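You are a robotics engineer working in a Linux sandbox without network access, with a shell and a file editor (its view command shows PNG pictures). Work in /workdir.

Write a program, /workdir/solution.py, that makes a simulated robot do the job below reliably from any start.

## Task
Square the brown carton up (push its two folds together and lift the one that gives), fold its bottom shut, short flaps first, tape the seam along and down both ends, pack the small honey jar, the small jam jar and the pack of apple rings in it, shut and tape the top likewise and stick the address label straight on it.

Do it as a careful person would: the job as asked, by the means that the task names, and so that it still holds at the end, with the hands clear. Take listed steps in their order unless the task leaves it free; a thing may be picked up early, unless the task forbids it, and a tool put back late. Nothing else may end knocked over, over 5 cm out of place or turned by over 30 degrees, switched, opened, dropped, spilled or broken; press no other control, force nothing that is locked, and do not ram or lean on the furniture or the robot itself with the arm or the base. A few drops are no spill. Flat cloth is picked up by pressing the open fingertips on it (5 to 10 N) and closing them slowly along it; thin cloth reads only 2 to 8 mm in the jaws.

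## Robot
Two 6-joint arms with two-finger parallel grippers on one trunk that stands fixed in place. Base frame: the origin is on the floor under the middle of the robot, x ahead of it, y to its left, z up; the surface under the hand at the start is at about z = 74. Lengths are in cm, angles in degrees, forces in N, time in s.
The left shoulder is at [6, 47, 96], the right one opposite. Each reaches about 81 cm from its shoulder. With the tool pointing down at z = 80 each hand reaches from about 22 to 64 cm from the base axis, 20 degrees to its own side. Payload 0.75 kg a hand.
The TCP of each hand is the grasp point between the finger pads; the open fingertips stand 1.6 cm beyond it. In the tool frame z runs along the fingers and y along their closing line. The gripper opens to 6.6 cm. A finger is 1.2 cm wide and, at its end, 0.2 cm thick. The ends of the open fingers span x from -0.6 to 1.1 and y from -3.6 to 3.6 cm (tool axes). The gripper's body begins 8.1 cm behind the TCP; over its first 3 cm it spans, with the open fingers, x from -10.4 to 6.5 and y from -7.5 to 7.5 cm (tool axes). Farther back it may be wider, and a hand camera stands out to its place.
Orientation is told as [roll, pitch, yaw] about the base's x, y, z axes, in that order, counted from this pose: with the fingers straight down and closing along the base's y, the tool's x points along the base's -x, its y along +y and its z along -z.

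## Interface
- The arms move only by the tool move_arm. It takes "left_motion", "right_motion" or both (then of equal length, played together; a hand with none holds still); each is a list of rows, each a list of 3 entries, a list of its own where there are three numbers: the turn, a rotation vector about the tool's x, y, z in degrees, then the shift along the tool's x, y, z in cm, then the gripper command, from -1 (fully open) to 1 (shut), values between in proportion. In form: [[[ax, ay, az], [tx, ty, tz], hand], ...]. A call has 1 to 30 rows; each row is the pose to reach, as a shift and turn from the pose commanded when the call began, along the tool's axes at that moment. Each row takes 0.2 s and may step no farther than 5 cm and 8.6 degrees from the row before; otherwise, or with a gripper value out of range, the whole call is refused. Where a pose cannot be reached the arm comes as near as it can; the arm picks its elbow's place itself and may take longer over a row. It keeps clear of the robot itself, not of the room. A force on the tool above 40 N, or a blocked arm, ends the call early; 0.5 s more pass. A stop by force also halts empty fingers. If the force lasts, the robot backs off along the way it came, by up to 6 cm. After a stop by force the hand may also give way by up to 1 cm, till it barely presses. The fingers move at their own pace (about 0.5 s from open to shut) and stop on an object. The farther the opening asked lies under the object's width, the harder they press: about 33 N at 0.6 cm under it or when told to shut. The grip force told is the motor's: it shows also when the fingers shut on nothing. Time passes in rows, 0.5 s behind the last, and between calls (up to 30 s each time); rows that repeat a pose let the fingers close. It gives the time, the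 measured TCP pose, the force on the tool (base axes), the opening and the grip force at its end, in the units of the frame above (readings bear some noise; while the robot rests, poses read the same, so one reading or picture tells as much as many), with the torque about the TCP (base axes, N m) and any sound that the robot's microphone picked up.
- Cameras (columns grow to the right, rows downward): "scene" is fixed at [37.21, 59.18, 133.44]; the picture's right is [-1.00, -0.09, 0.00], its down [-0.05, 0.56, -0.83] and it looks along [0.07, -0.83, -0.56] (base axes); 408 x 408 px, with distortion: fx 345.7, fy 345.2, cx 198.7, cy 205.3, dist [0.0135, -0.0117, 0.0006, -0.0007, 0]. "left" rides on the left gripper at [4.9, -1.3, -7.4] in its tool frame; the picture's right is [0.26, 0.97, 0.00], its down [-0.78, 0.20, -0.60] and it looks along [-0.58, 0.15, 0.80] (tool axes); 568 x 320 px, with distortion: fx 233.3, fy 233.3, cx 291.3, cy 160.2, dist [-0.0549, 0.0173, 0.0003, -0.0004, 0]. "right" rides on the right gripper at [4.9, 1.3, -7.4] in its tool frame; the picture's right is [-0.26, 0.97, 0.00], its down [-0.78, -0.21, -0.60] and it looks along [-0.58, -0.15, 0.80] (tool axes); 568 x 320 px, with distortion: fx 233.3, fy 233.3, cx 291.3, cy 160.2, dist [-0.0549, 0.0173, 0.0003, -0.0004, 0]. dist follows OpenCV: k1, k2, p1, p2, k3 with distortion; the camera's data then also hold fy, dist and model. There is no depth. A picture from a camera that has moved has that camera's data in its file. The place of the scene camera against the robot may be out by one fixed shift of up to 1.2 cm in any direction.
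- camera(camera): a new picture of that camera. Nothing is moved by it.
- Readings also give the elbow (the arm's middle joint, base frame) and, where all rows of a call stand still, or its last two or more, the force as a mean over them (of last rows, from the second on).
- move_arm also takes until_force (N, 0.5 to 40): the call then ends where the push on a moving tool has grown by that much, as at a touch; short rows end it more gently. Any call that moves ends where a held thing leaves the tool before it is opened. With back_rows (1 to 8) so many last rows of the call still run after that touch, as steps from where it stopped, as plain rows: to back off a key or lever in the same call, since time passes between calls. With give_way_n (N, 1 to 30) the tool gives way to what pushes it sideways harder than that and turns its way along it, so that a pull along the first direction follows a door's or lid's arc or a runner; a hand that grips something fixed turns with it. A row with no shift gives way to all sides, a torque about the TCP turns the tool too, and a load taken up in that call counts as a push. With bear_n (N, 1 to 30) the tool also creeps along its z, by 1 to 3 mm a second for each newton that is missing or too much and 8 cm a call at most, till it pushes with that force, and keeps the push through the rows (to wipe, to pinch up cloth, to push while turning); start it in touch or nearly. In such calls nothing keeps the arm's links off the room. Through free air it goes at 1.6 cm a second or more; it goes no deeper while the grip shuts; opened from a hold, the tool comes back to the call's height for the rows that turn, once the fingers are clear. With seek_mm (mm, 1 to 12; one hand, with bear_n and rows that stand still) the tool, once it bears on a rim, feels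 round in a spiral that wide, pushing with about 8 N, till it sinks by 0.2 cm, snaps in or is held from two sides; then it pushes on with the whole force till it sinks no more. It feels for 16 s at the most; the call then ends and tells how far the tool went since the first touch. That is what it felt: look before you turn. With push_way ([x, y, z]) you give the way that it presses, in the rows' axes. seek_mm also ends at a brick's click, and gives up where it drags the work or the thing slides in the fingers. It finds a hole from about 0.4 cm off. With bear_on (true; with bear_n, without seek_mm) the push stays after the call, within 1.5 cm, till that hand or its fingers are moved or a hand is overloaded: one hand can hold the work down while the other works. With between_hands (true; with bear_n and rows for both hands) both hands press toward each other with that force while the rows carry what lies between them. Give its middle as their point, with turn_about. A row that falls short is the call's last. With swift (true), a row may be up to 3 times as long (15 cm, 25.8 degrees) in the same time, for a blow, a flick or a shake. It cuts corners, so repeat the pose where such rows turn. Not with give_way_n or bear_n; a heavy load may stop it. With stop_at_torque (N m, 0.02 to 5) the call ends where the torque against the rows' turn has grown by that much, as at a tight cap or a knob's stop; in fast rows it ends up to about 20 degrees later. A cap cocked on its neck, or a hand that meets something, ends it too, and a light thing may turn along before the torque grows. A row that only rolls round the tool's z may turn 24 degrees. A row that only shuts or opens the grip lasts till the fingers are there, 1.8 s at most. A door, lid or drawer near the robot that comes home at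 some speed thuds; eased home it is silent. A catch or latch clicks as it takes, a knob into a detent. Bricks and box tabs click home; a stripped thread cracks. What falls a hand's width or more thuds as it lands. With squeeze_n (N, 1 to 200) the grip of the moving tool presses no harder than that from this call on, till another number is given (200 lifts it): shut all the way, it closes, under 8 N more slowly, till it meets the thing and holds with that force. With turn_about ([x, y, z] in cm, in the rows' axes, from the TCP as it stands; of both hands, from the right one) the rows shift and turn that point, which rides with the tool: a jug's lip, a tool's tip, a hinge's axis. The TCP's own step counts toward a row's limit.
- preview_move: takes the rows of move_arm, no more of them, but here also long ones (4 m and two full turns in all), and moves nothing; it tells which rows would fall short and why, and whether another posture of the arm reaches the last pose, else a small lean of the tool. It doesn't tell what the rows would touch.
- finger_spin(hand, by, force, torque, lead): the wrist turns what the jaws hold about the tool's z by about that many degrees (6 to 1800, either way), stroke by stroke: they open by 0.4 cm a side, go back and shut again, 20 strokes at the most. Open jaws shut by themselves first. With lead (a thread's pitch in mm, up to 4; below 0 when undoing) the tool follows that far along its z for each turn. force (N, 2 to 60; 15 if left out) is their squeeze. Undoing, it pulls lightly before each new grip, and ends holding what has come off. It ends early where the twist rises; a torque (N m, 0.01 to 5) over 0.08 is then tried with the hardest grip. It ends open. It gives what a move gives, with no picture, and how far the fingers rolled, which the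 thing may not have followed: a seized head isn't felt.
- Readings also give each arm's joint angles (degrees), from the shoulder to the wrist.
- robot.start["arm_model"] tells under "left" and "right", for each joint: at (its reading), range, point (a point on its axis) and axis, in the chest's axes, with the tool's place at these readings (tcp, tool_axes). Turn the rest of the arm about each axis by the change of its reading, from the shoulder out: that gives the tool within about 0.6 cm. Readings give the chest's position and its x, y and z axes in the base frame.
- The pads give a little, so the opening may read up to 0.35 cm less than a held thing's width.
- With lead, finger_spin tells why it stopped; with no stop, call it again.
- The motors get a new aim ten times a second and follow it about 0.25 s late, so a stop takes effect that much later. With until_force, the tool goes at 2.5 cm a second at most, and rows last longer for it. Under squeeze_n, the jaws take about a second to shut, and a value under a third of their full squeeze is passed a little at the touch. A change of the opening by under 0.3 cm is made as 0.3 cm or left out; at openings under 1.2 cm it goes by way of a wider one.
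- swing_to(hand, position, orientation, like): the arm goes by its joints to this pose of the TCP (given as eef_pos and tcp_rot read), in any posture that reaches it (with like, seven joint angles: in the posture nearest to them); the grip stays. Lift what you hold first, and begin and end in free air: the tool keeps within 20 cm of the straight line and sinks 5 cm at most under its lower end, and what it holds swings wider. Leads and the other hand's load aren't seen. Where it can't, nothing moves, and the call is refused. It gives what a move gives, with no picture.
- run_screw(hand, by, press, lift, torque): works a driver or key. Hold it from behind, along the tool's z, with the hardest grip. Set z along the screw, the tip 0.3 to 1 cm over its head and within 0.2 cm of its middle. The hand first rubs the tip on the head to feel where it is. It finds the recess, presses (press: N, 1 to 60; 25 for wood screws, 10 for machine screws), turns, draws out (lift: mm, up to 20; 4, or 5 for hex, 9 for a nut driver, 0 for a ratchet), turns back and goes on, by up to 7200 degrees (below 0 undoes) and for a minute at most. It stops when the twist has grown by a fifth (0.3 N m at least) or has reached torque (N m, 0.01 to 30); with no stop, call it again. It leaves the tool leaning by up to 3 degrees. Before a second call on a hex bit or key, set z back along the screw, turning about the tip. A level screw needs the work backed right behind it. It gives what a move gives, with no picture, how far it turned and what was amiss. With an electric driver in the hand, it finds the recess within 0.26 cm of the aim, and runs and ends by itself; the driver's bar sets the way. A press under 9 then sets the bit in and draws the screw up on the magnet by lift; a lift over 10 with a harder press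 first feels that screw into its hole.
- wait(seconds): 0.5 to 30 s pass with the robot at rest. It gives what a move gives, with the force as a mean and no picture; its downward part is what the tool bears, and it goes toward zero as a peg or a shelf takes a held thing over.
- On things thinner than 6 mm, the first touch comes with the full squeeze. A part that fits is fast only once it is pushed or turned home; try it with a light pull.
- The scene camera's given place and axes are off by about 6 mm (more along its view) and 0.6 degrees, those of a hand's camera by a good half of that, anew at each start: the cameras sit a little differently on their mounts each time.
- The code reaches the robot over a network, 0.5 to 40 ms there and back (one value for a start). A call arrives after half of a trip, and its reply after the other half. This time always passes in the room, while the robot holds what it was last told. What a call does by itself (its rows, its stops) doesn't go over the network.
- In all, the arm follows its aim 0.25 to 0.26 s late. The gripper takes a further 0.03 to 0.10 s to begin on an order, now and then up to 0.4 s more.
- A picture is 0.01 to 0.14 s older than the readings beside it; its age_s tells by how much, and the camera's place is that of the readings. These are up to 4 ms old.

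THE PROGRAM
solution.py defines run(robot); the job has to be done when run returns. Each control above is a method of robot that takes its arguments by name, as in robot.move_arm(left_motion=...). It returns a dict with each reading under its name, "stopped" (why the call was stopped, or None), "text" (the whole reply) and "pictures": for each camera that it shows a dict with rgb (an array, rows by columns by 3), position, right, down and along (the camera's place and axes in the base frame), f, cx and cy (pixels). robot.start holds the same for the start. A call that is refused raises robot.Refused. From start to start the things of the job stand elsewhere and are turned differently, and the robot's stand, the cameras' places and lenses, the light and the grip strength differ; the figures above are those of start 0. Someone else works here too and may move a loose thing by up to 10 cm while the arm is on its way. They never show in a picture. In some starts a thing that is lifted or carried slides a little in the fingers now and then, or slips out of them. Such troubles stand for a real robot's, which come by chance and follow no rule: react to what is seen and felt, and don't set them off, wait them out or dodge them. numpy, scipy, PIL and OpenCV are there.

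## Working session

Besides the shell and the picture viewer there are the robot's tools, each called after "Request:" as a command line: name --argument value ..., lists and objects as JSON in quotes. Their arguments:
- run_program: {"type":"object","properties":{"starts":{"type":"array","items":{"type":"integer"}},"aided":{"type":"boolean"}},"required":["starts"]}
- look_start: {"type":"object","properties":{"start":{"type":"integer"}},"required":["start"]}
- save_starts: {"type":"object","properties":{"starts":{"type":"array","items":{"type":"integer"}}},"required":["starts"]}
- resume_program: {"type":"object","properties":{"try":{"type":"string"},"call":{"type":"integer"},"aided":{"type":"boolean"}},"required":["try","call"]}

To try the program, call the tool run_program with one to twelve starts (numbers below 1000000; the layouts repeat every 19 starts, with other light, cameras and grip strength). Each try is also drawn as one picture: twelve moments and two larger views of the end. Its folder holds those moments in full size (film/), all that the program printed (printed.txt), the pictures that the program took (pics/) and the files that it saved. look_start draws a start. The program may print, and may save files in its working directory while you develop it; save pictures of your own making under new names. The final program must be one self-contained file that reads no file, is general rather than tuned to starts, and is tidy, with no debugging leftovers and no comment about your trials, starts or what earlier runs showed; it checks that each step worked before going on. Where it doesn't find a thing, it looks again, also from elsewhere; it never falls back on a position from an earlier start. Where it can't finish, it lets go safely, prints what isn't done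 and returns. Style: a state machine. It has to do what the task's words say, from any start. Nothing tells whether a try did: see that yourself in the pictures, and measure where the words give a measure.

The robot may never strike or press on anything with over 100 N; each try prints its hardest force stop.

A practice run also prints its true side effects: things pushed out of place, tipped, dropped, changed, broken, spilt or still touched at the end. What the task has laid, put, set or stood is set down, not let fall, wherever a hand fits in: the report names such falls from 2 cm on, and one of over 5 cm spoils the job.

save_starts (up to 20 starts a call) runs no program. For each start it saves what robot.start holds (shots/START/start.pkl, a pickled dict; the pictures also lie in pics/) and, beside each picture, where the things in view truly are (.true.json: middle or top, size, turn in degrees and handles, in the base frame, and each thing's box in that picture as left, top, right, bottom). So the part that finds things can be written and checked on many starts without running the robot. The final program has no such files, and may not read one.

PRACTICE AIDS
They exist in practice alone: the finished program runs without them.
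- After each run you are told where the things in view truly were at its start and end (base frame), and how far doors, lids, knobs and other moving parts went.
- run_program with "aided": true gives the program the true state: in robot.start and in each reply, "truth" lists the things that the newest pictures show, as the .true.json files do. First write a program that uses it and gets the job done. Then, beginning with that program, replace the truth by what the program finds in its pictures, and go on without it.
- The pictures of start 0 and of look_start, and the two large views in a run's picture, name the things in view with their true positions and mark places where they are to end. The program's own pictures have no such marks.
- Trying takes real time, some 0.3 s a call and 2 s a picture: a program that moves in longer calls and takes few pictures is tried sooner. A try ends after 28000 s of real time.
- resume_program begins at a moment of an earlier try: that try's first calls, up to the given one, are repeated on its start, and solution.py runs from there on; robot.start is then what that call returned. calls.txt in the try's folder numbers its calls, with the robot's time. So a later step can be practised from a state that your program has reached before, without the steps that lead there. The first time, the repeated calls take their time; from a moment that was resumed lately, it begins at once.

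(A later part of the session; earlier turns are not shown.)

View /workdir/runs/068_start17/tape_x.png

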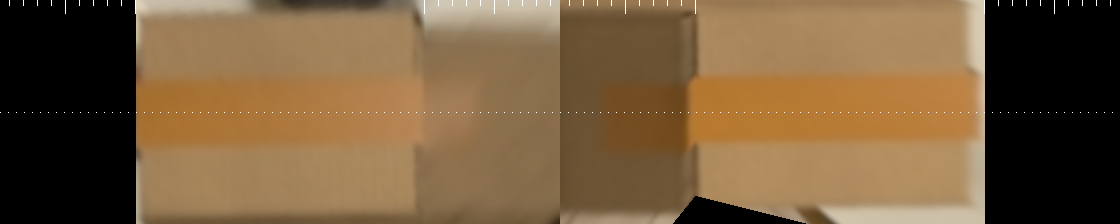

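```bash
cd /workdir; wc -l dev/src/*
```

```text
  149 dev/src/a_geometry.py
  321 dev/src/b_robot.py
  319 dev/src/c_vision.py
  107 dev/src/d_things.py
  134 dev/src/e_poses.py
  244 dev/src/f_bench.py
  656 dev/src/g_job.py
 1930 total
```

```bash
cd /workdir; cat dev/src/a_geometry.py dev/src/b_robot.py
```

```text
"""Square up a carton, tape its bottom, pack it, tape its top and label it.

Lengths are in cm, angles in degrees and forces in N; poses are 4x4 matrices in the base frame.
The carton's frame has u along the seam, w across it and z up.
"""
import collections
import contextlib
import functools
import itertools
import re

import cv2
import numpy as np
from scipy.optimize import least_squares
from scipy.spatial.transform import Rotation

X, Y, Z = np.eye(3)
TABLE = 74.0
TABLE_EDGE = 27.0  # the table begins at this x or nearer
HANDS = ("left", "right")


# ---------------------------------------------------------------- geometry

def vec(*values):
    return np.array(values, float)


def unit(v):
    return np.asarray(v, float) / np.linalg.norm(v)


def sin(a):
    return np.sin(np.radians(a))


def cos(a):
    return np.cos(np.radians(a))


def wrap(a, period=360):
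    return (a + period / 2) % period - period / 2


def heading(v):
    return np.degrees(np.arctan2(v[1], v[0]))


def rx(a):
    c, s = cos(a), sin(a)
    return np.array([[1, 0, 0], [0, c, -s], [0, s, c]])


def ry(a):
    c, s = cos(a), sin(a)
    return np.array([[c, 0, s], [0, 1, 0], [-s, 0, c]])


def rz(a):
    c, s = cos(a), sin(a)
    return np.array([[c, -s, 0], [s, c, 0], [0, 0, 1]])


def from_rotvec(v):
    return cv2.Rodrigues(np.radians(np.asarray(v, float)))[0]


def to_rotvec(R):
    return Rotation.from_matrix(R).as_rotvec(degrees=True)


def pose(p=(0, 0, 0), R=None):
    M = np.eye(4)
    M[:3, 3] = p
    if R is not None:
        M[:3, :3] = R
    return M


def planar(x, y, yaw, z=TABLE):
    return pose((x, y, z), rz(yaw))


def twist(v):
    """The pose for three shifts and a rotation vector."""
    return pose(v[:3], from_rotvec(v[3:]))


def inverse(M):
    return pose(-M[:3, :3].T @ M[:3, 3], M[:3, :3].T)


def apply(M, points):
    return np.asarray(points, float) @ M[:3, :3].T + M[:3, 3]


def shifted(M, d):
    return pose(M[:3, 3] + d, M[:3, :3])


def backed(M, d):
    """The tool pose M drawn back along its fingers."""
    return shifted(M, -d * M[:3, 2])


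def about(point, axis, angle):
    R = from_rotvec(unit(axis) * angle)
    return pose(point - R @ point, R)


def blend(A, B, s):
    turn = to_rotvec(A[:3, :3].T @ B[:3, :3])
    return pose(A[:3, 3] + (B[:3, 3] - A[:3, 3]) * s, A[:3, :3] @ from_rotvec(turn * s))


def distance(A, B):
    """Length and angle between two poses."""
    trace = np.trace(A[:3, :3].T @ B[:3, :3])
    return np.linalg.norm(A[:3, 3] - B[:3, 3]), np.degrees(np.arccos(np.clip((trace - 1) / 2, -1, 1)))


def aim(z, x):
    """The orientation whose z lies along z and whose x lies nearest to x."""
    z = unit(z)
    x = unit(x - z * np.dot(x, z))
    return np.column_stack([x, np.cross(z, x), z])


def grid(xs, ys, zs):
    return np.array(np.meshgrid(xs, ys, zs), float).reshape(3, -1).T


def best_of(candidates, cost, rooms, enough):
    """The candidate that leaves most room, counted up to enough, for the least cost; and that room.

    rooms(candidate) yields the room that is left in each respect.
    """
    best, best_room, best_value = None, -99.0, -np.inf
    for candidate in sorted(candidates, key=cost):
        room, price = enough, cost(candidate)
        if room - price <= best_value:
            break
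        for value in rooms(candidate):
            room = min(room, value)
            if room - price <= best_value:
                break
        else:
            best, best_room, best_value = candidate, room, room - price
    return best, best_room
# ---------------------------------------------------------------- the robot

OPEN = 6.6
TIP = 1.6  # the fingertips' place beyond the TCP
DOWN = np.diag([-1.0, 1, -1])


class Trouble(Exception):
    """A step did not turn out as it should."""


class Stopped(Trouble):
    """A move was cut short."""


def tip(point, R):
    """The tool pose that puts the middle between the fingertips at a point."""
    return pose(point - R[:, 2] * TIP, R)


@functools.lru_cache(None)
def hand_points(gap=OPEN):
    """Points on the outside of the fingers, their rail, the camera, the housing and the wrist."""
    points = [grid([-2.3, 2.3], np.linspace(-7.5, 7.5, 9), [-8.1, -11]), grid([4.3, 6.6], [-2.6, 0, 2.6], [-7.7, -10.2]),
              grid([-3.5, 3.5], [-3, 3], [-13, -16, -20])]
    points += [grid([x], [-3, 0, 3], [z]) for x, z in ((-7, -12.5), (-8.7, -11.5), (-10.4, -10.5), (-13, -13), (-12, -15.5))]
    for back in (0, 1, 2, 3, 4.5, 6, 7.4):
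        points.append(grid(vec(-1, 0, 1) * (0.6 + 0.324 * back), vec(-1, 1) * (gap / 2 + 0.2 + 0.306 * back), [TIP - back]))
    return np.vstack(points)


def clearance(points, solids):
    """The least distance from the points to the solids, each a pose, half sizes and a radius around them."""
    places, halves, radii = (np.array(column) for column in zip(*solids))
    x, y, z = (abs(places[:, :3, i] @ points.T - (places[:, :3, i] * places[:, :3, 3]).sum(1)[:, None]) - halves[:, i, None] for i in range(3))
    inside = np.minimum(np.maximum(np.maximum(x, y), z), 0)
    return ((np.sqrt(sum(np.maximum(beyond, 0) ** 2 for beyond in (x, y, z))) + inside).min(1) - radii).min()


class Arm:
    """One arm: its kinematics, what its readings are off by and what it was last told."""

    UPPER, FORE, HAND, BEND = 30.585, 30.0, 19.972, 11.225
    FLANGE = ry(-90) @ DOWN
    LOW, HIGH = vec(-175, -104, 2, -175, -105, -175), vec(175, 70, 178, 175, 126, 175)
    SAG = vec(0, -1.03, -0.33, 0, 0, 0)  # by how much a command has to lead a joint: against weight,
    PLAY = vec(0.17, 1.0, 0.45, 0.28, 0.3, 0.22)  # against friction,
    STIFFNESS = vec(2.9, 4.3, 3.6, 1.15, 1.8, 0.38)  # and against a load (N m per degree)

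    def __init__(self, hand, reply):
        self.hand = hand
        self.shoulder = vec(6, 47 if hand == "left" else -47, 96)
        self.base = pose(self.shoulder)
        self.signs = vec(-1, 1, 1, -1, 1, -1) if hand == "left" else np.ones(6)
        self.offset = np.zeros(6)
        self.trend = np.zeros(6)
        self.jaws = OPEN
        self.read(reply)
        self.rest()

    def read(self, reply):
        turn = Rotation.from_euler("xyz", reply[f"{self.hand}_tcp_rot"], degrees=True).as_matrix()
        self.told = pose(reply[f"{self.hand}_eef_pos"], turn @ DOWN)
        self.reading = self.refined(self.told, np.delete(reply[f"{self.hand}_joint angles"], 2) * self.signs)
        self.gap = reply[f"{self.hand}_finger_gap"]

    def refined(self, told, reading):
        q = self.solve(self.base @ shifted(told, -self.shoulder), reading)
        return reading if abs(q - reading).max() > 3 else q

    def as_told(self, reading):
        """The tool pose that the robot itself reckons from these joint readings."""
        return self.chain(reading, pose(self.shoulder))[0]

    def rest(self):
        """Note that the arm is commanded to where it is."""
        self.command, self.goal, self.load = self.told, self.tool, np.zeros(6)

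    @property
    def q(self):
        return self.reading + self.offset

    @property
    def tool(self):
        return self.forward(self.q)

    def chain(self, q, base=None):
        """The tool's pose, a point on each joint's axis, and these axes."""
        base = self.base if base is None else base
        waist = base[:3, :3] @ rz(q[0])
        elbow = base[:3, 3] + waist @ ry(q[1] + self.BEND) @ Z * self.UPPER
        fore = waist @ ry(q[1] + q[2] - 90)
        wrist = elbow + fore[:, 0] * self.FORE
        rolled = fore @ rx(q[3])
        bent = rolled @ ry(q[4])
        R = bent @ rx(q[5]) @ self.FLANGE
        return (pose(wrist + R[:, 2] * self.HAND, R), np.array([base[:3, 3]] * 2 + [elbow] + [wrist] * 3),
                np.array([waist[:, 2], waist[:, 1], waist[:, 1], fore[:, 0], rolled[:, 1], bent[:, 0]]))

    def forward(self, q):
        return self.chain(q)[0]

    def solve(self, M, near=None):
        """Joint angles for a tool pose; with near, those of the nearer wrist posture. Out of reach, the elbow overshoots."""
        M = inverse(self.base) @ M
        d = M[:3, 3] - M[:3, 2] * self.HAND
        length = np.linalg.norm(d)
        span = min(max(length, 5), self.UPPER + self.FORE - 0.02)
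        dip = np.degrees(np.arccos(d[2] / length))
        a, b = np.degrees(np.arccos([(m * m + span * span - n * n) / (2 * m * span)
                                     for m, n in ((self.UPPER, self.FORE), (self.FORE, self.UPPER))]))
        W = (rz(heading(d)) @ ry(dip + b - 90)).T @ M[:3, :3] @ self.FLANGE.T
        wrist = np.degrees([np.arctan2(W[1, 0], -W[2, 0]), np.arccos(min(max(W[0, 0], -1), 1)), np.arctan2(W[0, 1], W[0, 2])])
        q = vec(heading(d), dip - a - self.BEND, a + b + self.BEND - 4 * abs(length - span), *wrist)
        if near is None:
            return q
        return min((near + wrap(option - near) for option in (q, self.flipped(q))), key=lambda o: abs(o - near).sum())

    @staticmethod
    def flipped(q):
        return wrap(q * vec(1, 1, 1, 1, -1, 1) + vec(0, 0, 0, 180, 0, 180))

    def margin(self, q):
        """Degrees left to the nearest joint limit or to the stretched elbow."""
        return min((q - self.offset - self.LOW).min(), (self.HIGH - q + self.offset).min(), q[2] - 22)

    def slack(self, M):
        """Degrees by which a pose lies within reach and away from the straight wrist."""
        q = self.solve(M)
        return min(self.margin(q * (1, 1, 1, 0, 1, 0)), q[4] - 6)

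    def reach(self, M, near):
        """Joint angles within the limits for a tool pose; where need be, the tool leans about its fingertips."""
        q = self.solve(M, near)
        if self.margin(q) >= 1:
            return q

        def miss(q):
            N = self.forward(q)
            return np.r_[apply(N, Z * TIP) - apply(M, Z * TIP), to_rotvec(N[:3, :3].T @ M[:3, :3]) / 25]

        low, high = np.maximum(self.LOW + self.offset, vec(-999, -999, 22, -999, -999, -999)) + 1, self.HIGH + self.offset - 1
        best = least_squares(miss, np.clip(q, low + 0.01, high - 0.01), bounds=(low, high), xtol=1e-4)
        if np.linalg.norm(best.fun) > 1.3:
            raise Trouble(f"the {self.hand} hand does not reach {M[:3, 3].round()}")
        return best.x

    def posture(self, way):
        """The joint angles at the start of a way from which all of it is best followed."""
        first = self.solve(way[0])
        poses = [blend(A, B, s) for A, B in zip(way, way[1:]) for s in np.linspace(0, 1, int(distance(A, B)[1] / 25) + 3)[1:]]
        options = []
        for start in (first, self.flipped(first)):
            joints = list(itertools.accumulate(poses, lambda q, M: self.solve(M, q), initial=start))
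            least = min(self.margin(np.r_[0, 0, 90, q[3:]]) for q in joints)
            options.append((100 * min(least, 5) + 10 * min(least, 30) - abs(start - self.q).sum(), start))
        return self.reach(way[0], max(options, key=lambda option: option[0])[1])

    def between(self, A, B, near=None):
        """Evenly spaced joint angles from pose A to pose B."""
        a, b = self.reach(A, near), self.solve(B)
        b = self.reach(B, min(b, self.flipped(b), key=lambda q: abs(q - a).sum() - 50 * min(self.margin(q), 0)))
        return np.linspace(a, b, int(abs(b - a).max() / 10) + 3)

    def glide_way(self, A, B):
        return [self.forward(q) for q in self.between(A, B)]

    def body(self, q, gap=OPEN):
        """Points on the hand and along the forearm."""
        M, joints, _ = self.chain(q)
        fore = np.linspace(joints[3], joints[2], 6)
        return np.vstack([apply(M, hand_points(gap)), fore - 3.5 * Z, fore + 3 * Y, fore - 3 * Y])

    def commands(self, targets):
        """The poses to command so that the tool gets to each target's pose and exerts its load there."""
        q, trend, out = self.q, self.trend, []
        for M, load, _ in targets:
            new = self.reach(M, q)
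            moving = abs(new - q) > 0.06
            trend, q = np.where(moving, np.sign(new - q), trend), np.where(moving, new, q)
            _, joints, axes = self.chain(new)
            torque = np.cross(axes, M[:3, 3] - joints) @ load[:3] / 100 + axes @ load[3:]
            lead = new - self.offset + self.SAG + self.PLAY * trend + torque / self.STIFFNESS
            out.append((self.as_told(np.clip(lead, self.LOW + 0.1, self.HIGH - 0.1)), trend))
        return out

    def stations(self, poses, loads, jaws):
        """A way as a list of (pose, load, opening) that begins with the present one; None keeps a value."""
        poses = np.reshape(self.goal if poses is None else poses, (-1, 4, 4))
        loads = np.atleast_2d(self.load if loads is None else np.asarray(loads, float))
        loads = np.pad(loads, ((0, 0), (0, 6 - loads.shape[1])))
        openings = np.atleast_1d(self.jaws if jaws is None else jaws)
        first = (self.goal, self.load, self.jaws if len(openings) > 1 else openings[0])
        return [first] + [tuple(v[min(i, len(v) - 1)] for v in (poses, loads, openings)) for i in range(len(poses))]


class Rig:
    """Moves both arms by true tool poses and by the forces that the tools are to exert."""

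    def __init__(self, robot):
        self.robot = robot
        self.arms = {hand: Arm(hand, robot.start) for hand in HANDS}
        self.heard = []

    def call(self, control, **arguments):
        try:
            reply = getattr(self.robot, control)(**arguments)
        except self.robot.Refused as refusal:
            raise Trouble(f"{control} was refused: {refusal}") from refusal
        for arm in self.arms.values():
            arm.read(reply)
        for line in reply["text"].splitlines():
            if line.startswith("heard:"):
                self.heard += [sound.strip() for sound in line[6:].split(",")]
        return reply

    def wait(self, seconds):
        self.call("wait", seconds=seconds)

    def swing(self, hand, q):
        arm = self.arms[hand]
        M = arm.as_told(q - arm.offset)
        turn = Rotation.from_matrix(M[:3, :3] @ DOWN).as_euler("xyz", degrees=True)
        reply = self.call("swing_to", hand=hand, position=M[:3, 3].tolist(), orientation=turn.tolist(),
                          like=np.insert((q - arm.offset) * arm.signs, 2, 0).tolist())
        arm.command, arm.goal, arm.load = M, arm.forward(q), np.zeros(6)
        if reply["stopped"]:
            arm.rest()
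            raise Stopped(reply["stopped"])

    def go(self, hand, poses=None, force=None, jaws=None, **options):
        self.move({hand: (poses, force, jaws)}, **options)

    def glide(self, hand, M, **options):
        """Carry something to a pose so that the joints turn evenly. Rows cannot pass the straight wrist, a swing can."""
        arm = self.arms[hand]
        joints = arm.between(arm.goal, M, arm.q)
        straight = [i for i, q in enumerate(joints[:-1]) if abs(q[4]) < 14]
        if straight:
            self.go(hand, [arm.forward(q) for q in joints[:max(straight[0], 1)]], turn=8, **options)
            joints = joints[straight[-1] + 1:]
            self.swing(hand, joints[0])
        self.go(hand, [arm.forward(q) for q in joints], turn=8, **options)

    def move(self, ways, step=2.5, turn=6.0, hold=0, **options):
        """Play a way (poses, loads, openings) for one hand or for each, in rows of at most step and turn."""
        stations = {hand: self.arms[hand].stations(*way) for hand, way in ways.items()}
        count = max(map(len, stations.values()))
        stations = {hand: way + way[-1:] * (count - len(way)) for hand, way in stations.items()}
        targets = {hand: [] for hand in ways}
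        for i in range(1, count):
            pairs = {hand: way[i - 1:i + 1] for hand, way in stations.items()}
            rows = max(np.max(vec(*distance(a[0], b[0]), np.linalg.norm(b[1] - a[1]), 1) / (step, turn, 2, 1)) for a, b in pairs.values())
            for hand, (a, b) in pairs.items():
                targets[hand] += [(blend(a[0], b[0], s), a[1] + (b[1] - a[1]) * s, a[2] + (b[2] - a[2]) * s)
                                  for s in np.linspace(0, 1, int(rows + 0.999) + 1)[1:]]
        targets = {hand: way + way[-1:] * hold for hand, way in targets.items()}
        for _ in range(4):
            done = self.play(targets, options)
            if done is None:
                return
            targets = {hand: way[done:] for hand, way in targets.items()}
        raise Stopped("the move is cut short again and again")

    def play(self, targets, options):
        """Send the targets as rows. Returns None, or the target to go on from after a harmless stop."""
        commands = {hand: self.arms[hand].commands(way) for hand, way in targets.items()}
        last, rows = {hand: self.arms[hand].command for hand in targets}, []
        for i in range(len(next(iter(targets.values())))):
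            parts = max(np.max(vec(*distance(last[hand], commands[hand][i][0])) / (4.9, 8.4)) for hand in targets)
            for s in np.linspace(0, 1, int(parts) + 2)[1:]:
                rows.append((i, {hand: blend(last[hand], commands[hand][i][0], s) for hand in targets}))
            last = rows[-1][1]
        for first in range(0, len(rows), 30):
            batch, motions = rows[first:first + 30], {}
            for hand in targets:
                steps = [(inverse(self.arms[hand].command) @ poses[hand], targets[hand][i][2]) for i, poses in batch]
                motions[f"{hand}_motion"] = [[to_rotvec(D[:3, :3]).tolist(), D[:3, 3].tolist(), float(1 - 2 * np.clip(jaws / OPEN, 0, 1))]
                                             for D, jaws in steps]
            reply = self.call("move_arm", **motions, **options)
            cut = reply["stopped"] or next((line for line in reply["text"].splitlines() if "hand out of reach" in line), None)
            row = re.search(r"stopped in row (\d+)", cut or "")
            i, poses = batch[min(int(row[1]), len(batch)) - 1 if row else -1]
            for hand in targets:
                arm = self.arms[hand]
                (arm.goal, arm.load, arm.jaws), arm.command, arm.trend = targets[hand][i], poses[hand], commands[hand][i][1]
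                if cut:
                    arm.rest()
            if cut and "left the tool" in cut and all(targets[hand][i][2] > 0.5 for hand in targets if f"({hand} hand)" in cut):
                return i
            if cut:
                raise Stopped(cut)
        return None

    def free(self, hand, joints, solids, gap=OPEN):
        """The least clearance from the solids while the joints go straight from each posture to the next."""
        arm = self.arms[hand]
        between = [q for a, b in zip(joints, joints[1:]) for q in np.linspace(a, b, int(abs((b - a) * (3, 3, 2, 1, 1, 0.7)).max() / 9) + 2)]
        return min(clearance(arm.body(q, gap), solids) for q in between)

    def travel(self, hand, way, solids):
        """Swing through free air to the first pose of a way, in the posture that suits all of it."""
        arm = self.arms[hand]
        goal = arm.posture(way)
        inward = [vec(0, 0, 0), vec(0, 0, 8), vec(-3, 0, 16), vec(-6, arm.shoulder[1] / 5, 22), vec(-10, arm.shoulder[1] / 2.5, 25)]
        ends = [[q for q in (arm.solve(shifted(arm.forward(end), d), end) for d in inward) if arm.margin(q) > 0] or [end] for end in (arm.q, goal)]
        needed = min(3.0, *(clearance(arm.body(q), solids) - 0.3 for q in (arm.q, goal)))
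        best = None
        for i, j in sorted(itertools.product(*(range(len(e)) for e in ends)), key=lambda pair: (max(pair), sum(pair))):
            joints = [arm.q, ends[0][i], ends[1][j], goal]
            room = self.free(hand, joints, solids)
            if best is None or room > best[0]:
                best = room, joints
            if room >= needed:
                break
        for a, b in zip(best[1], best[1][1:]):
            if abs(b - a).max() > 0.01:
                for q in np.linspace(a, b, int(abs((b - a) * (1.5, 1.5, 1.5, 1, 1, 0.4)).max() / 75) + 2)[1:]:
                    self.swing(hand, q)
```

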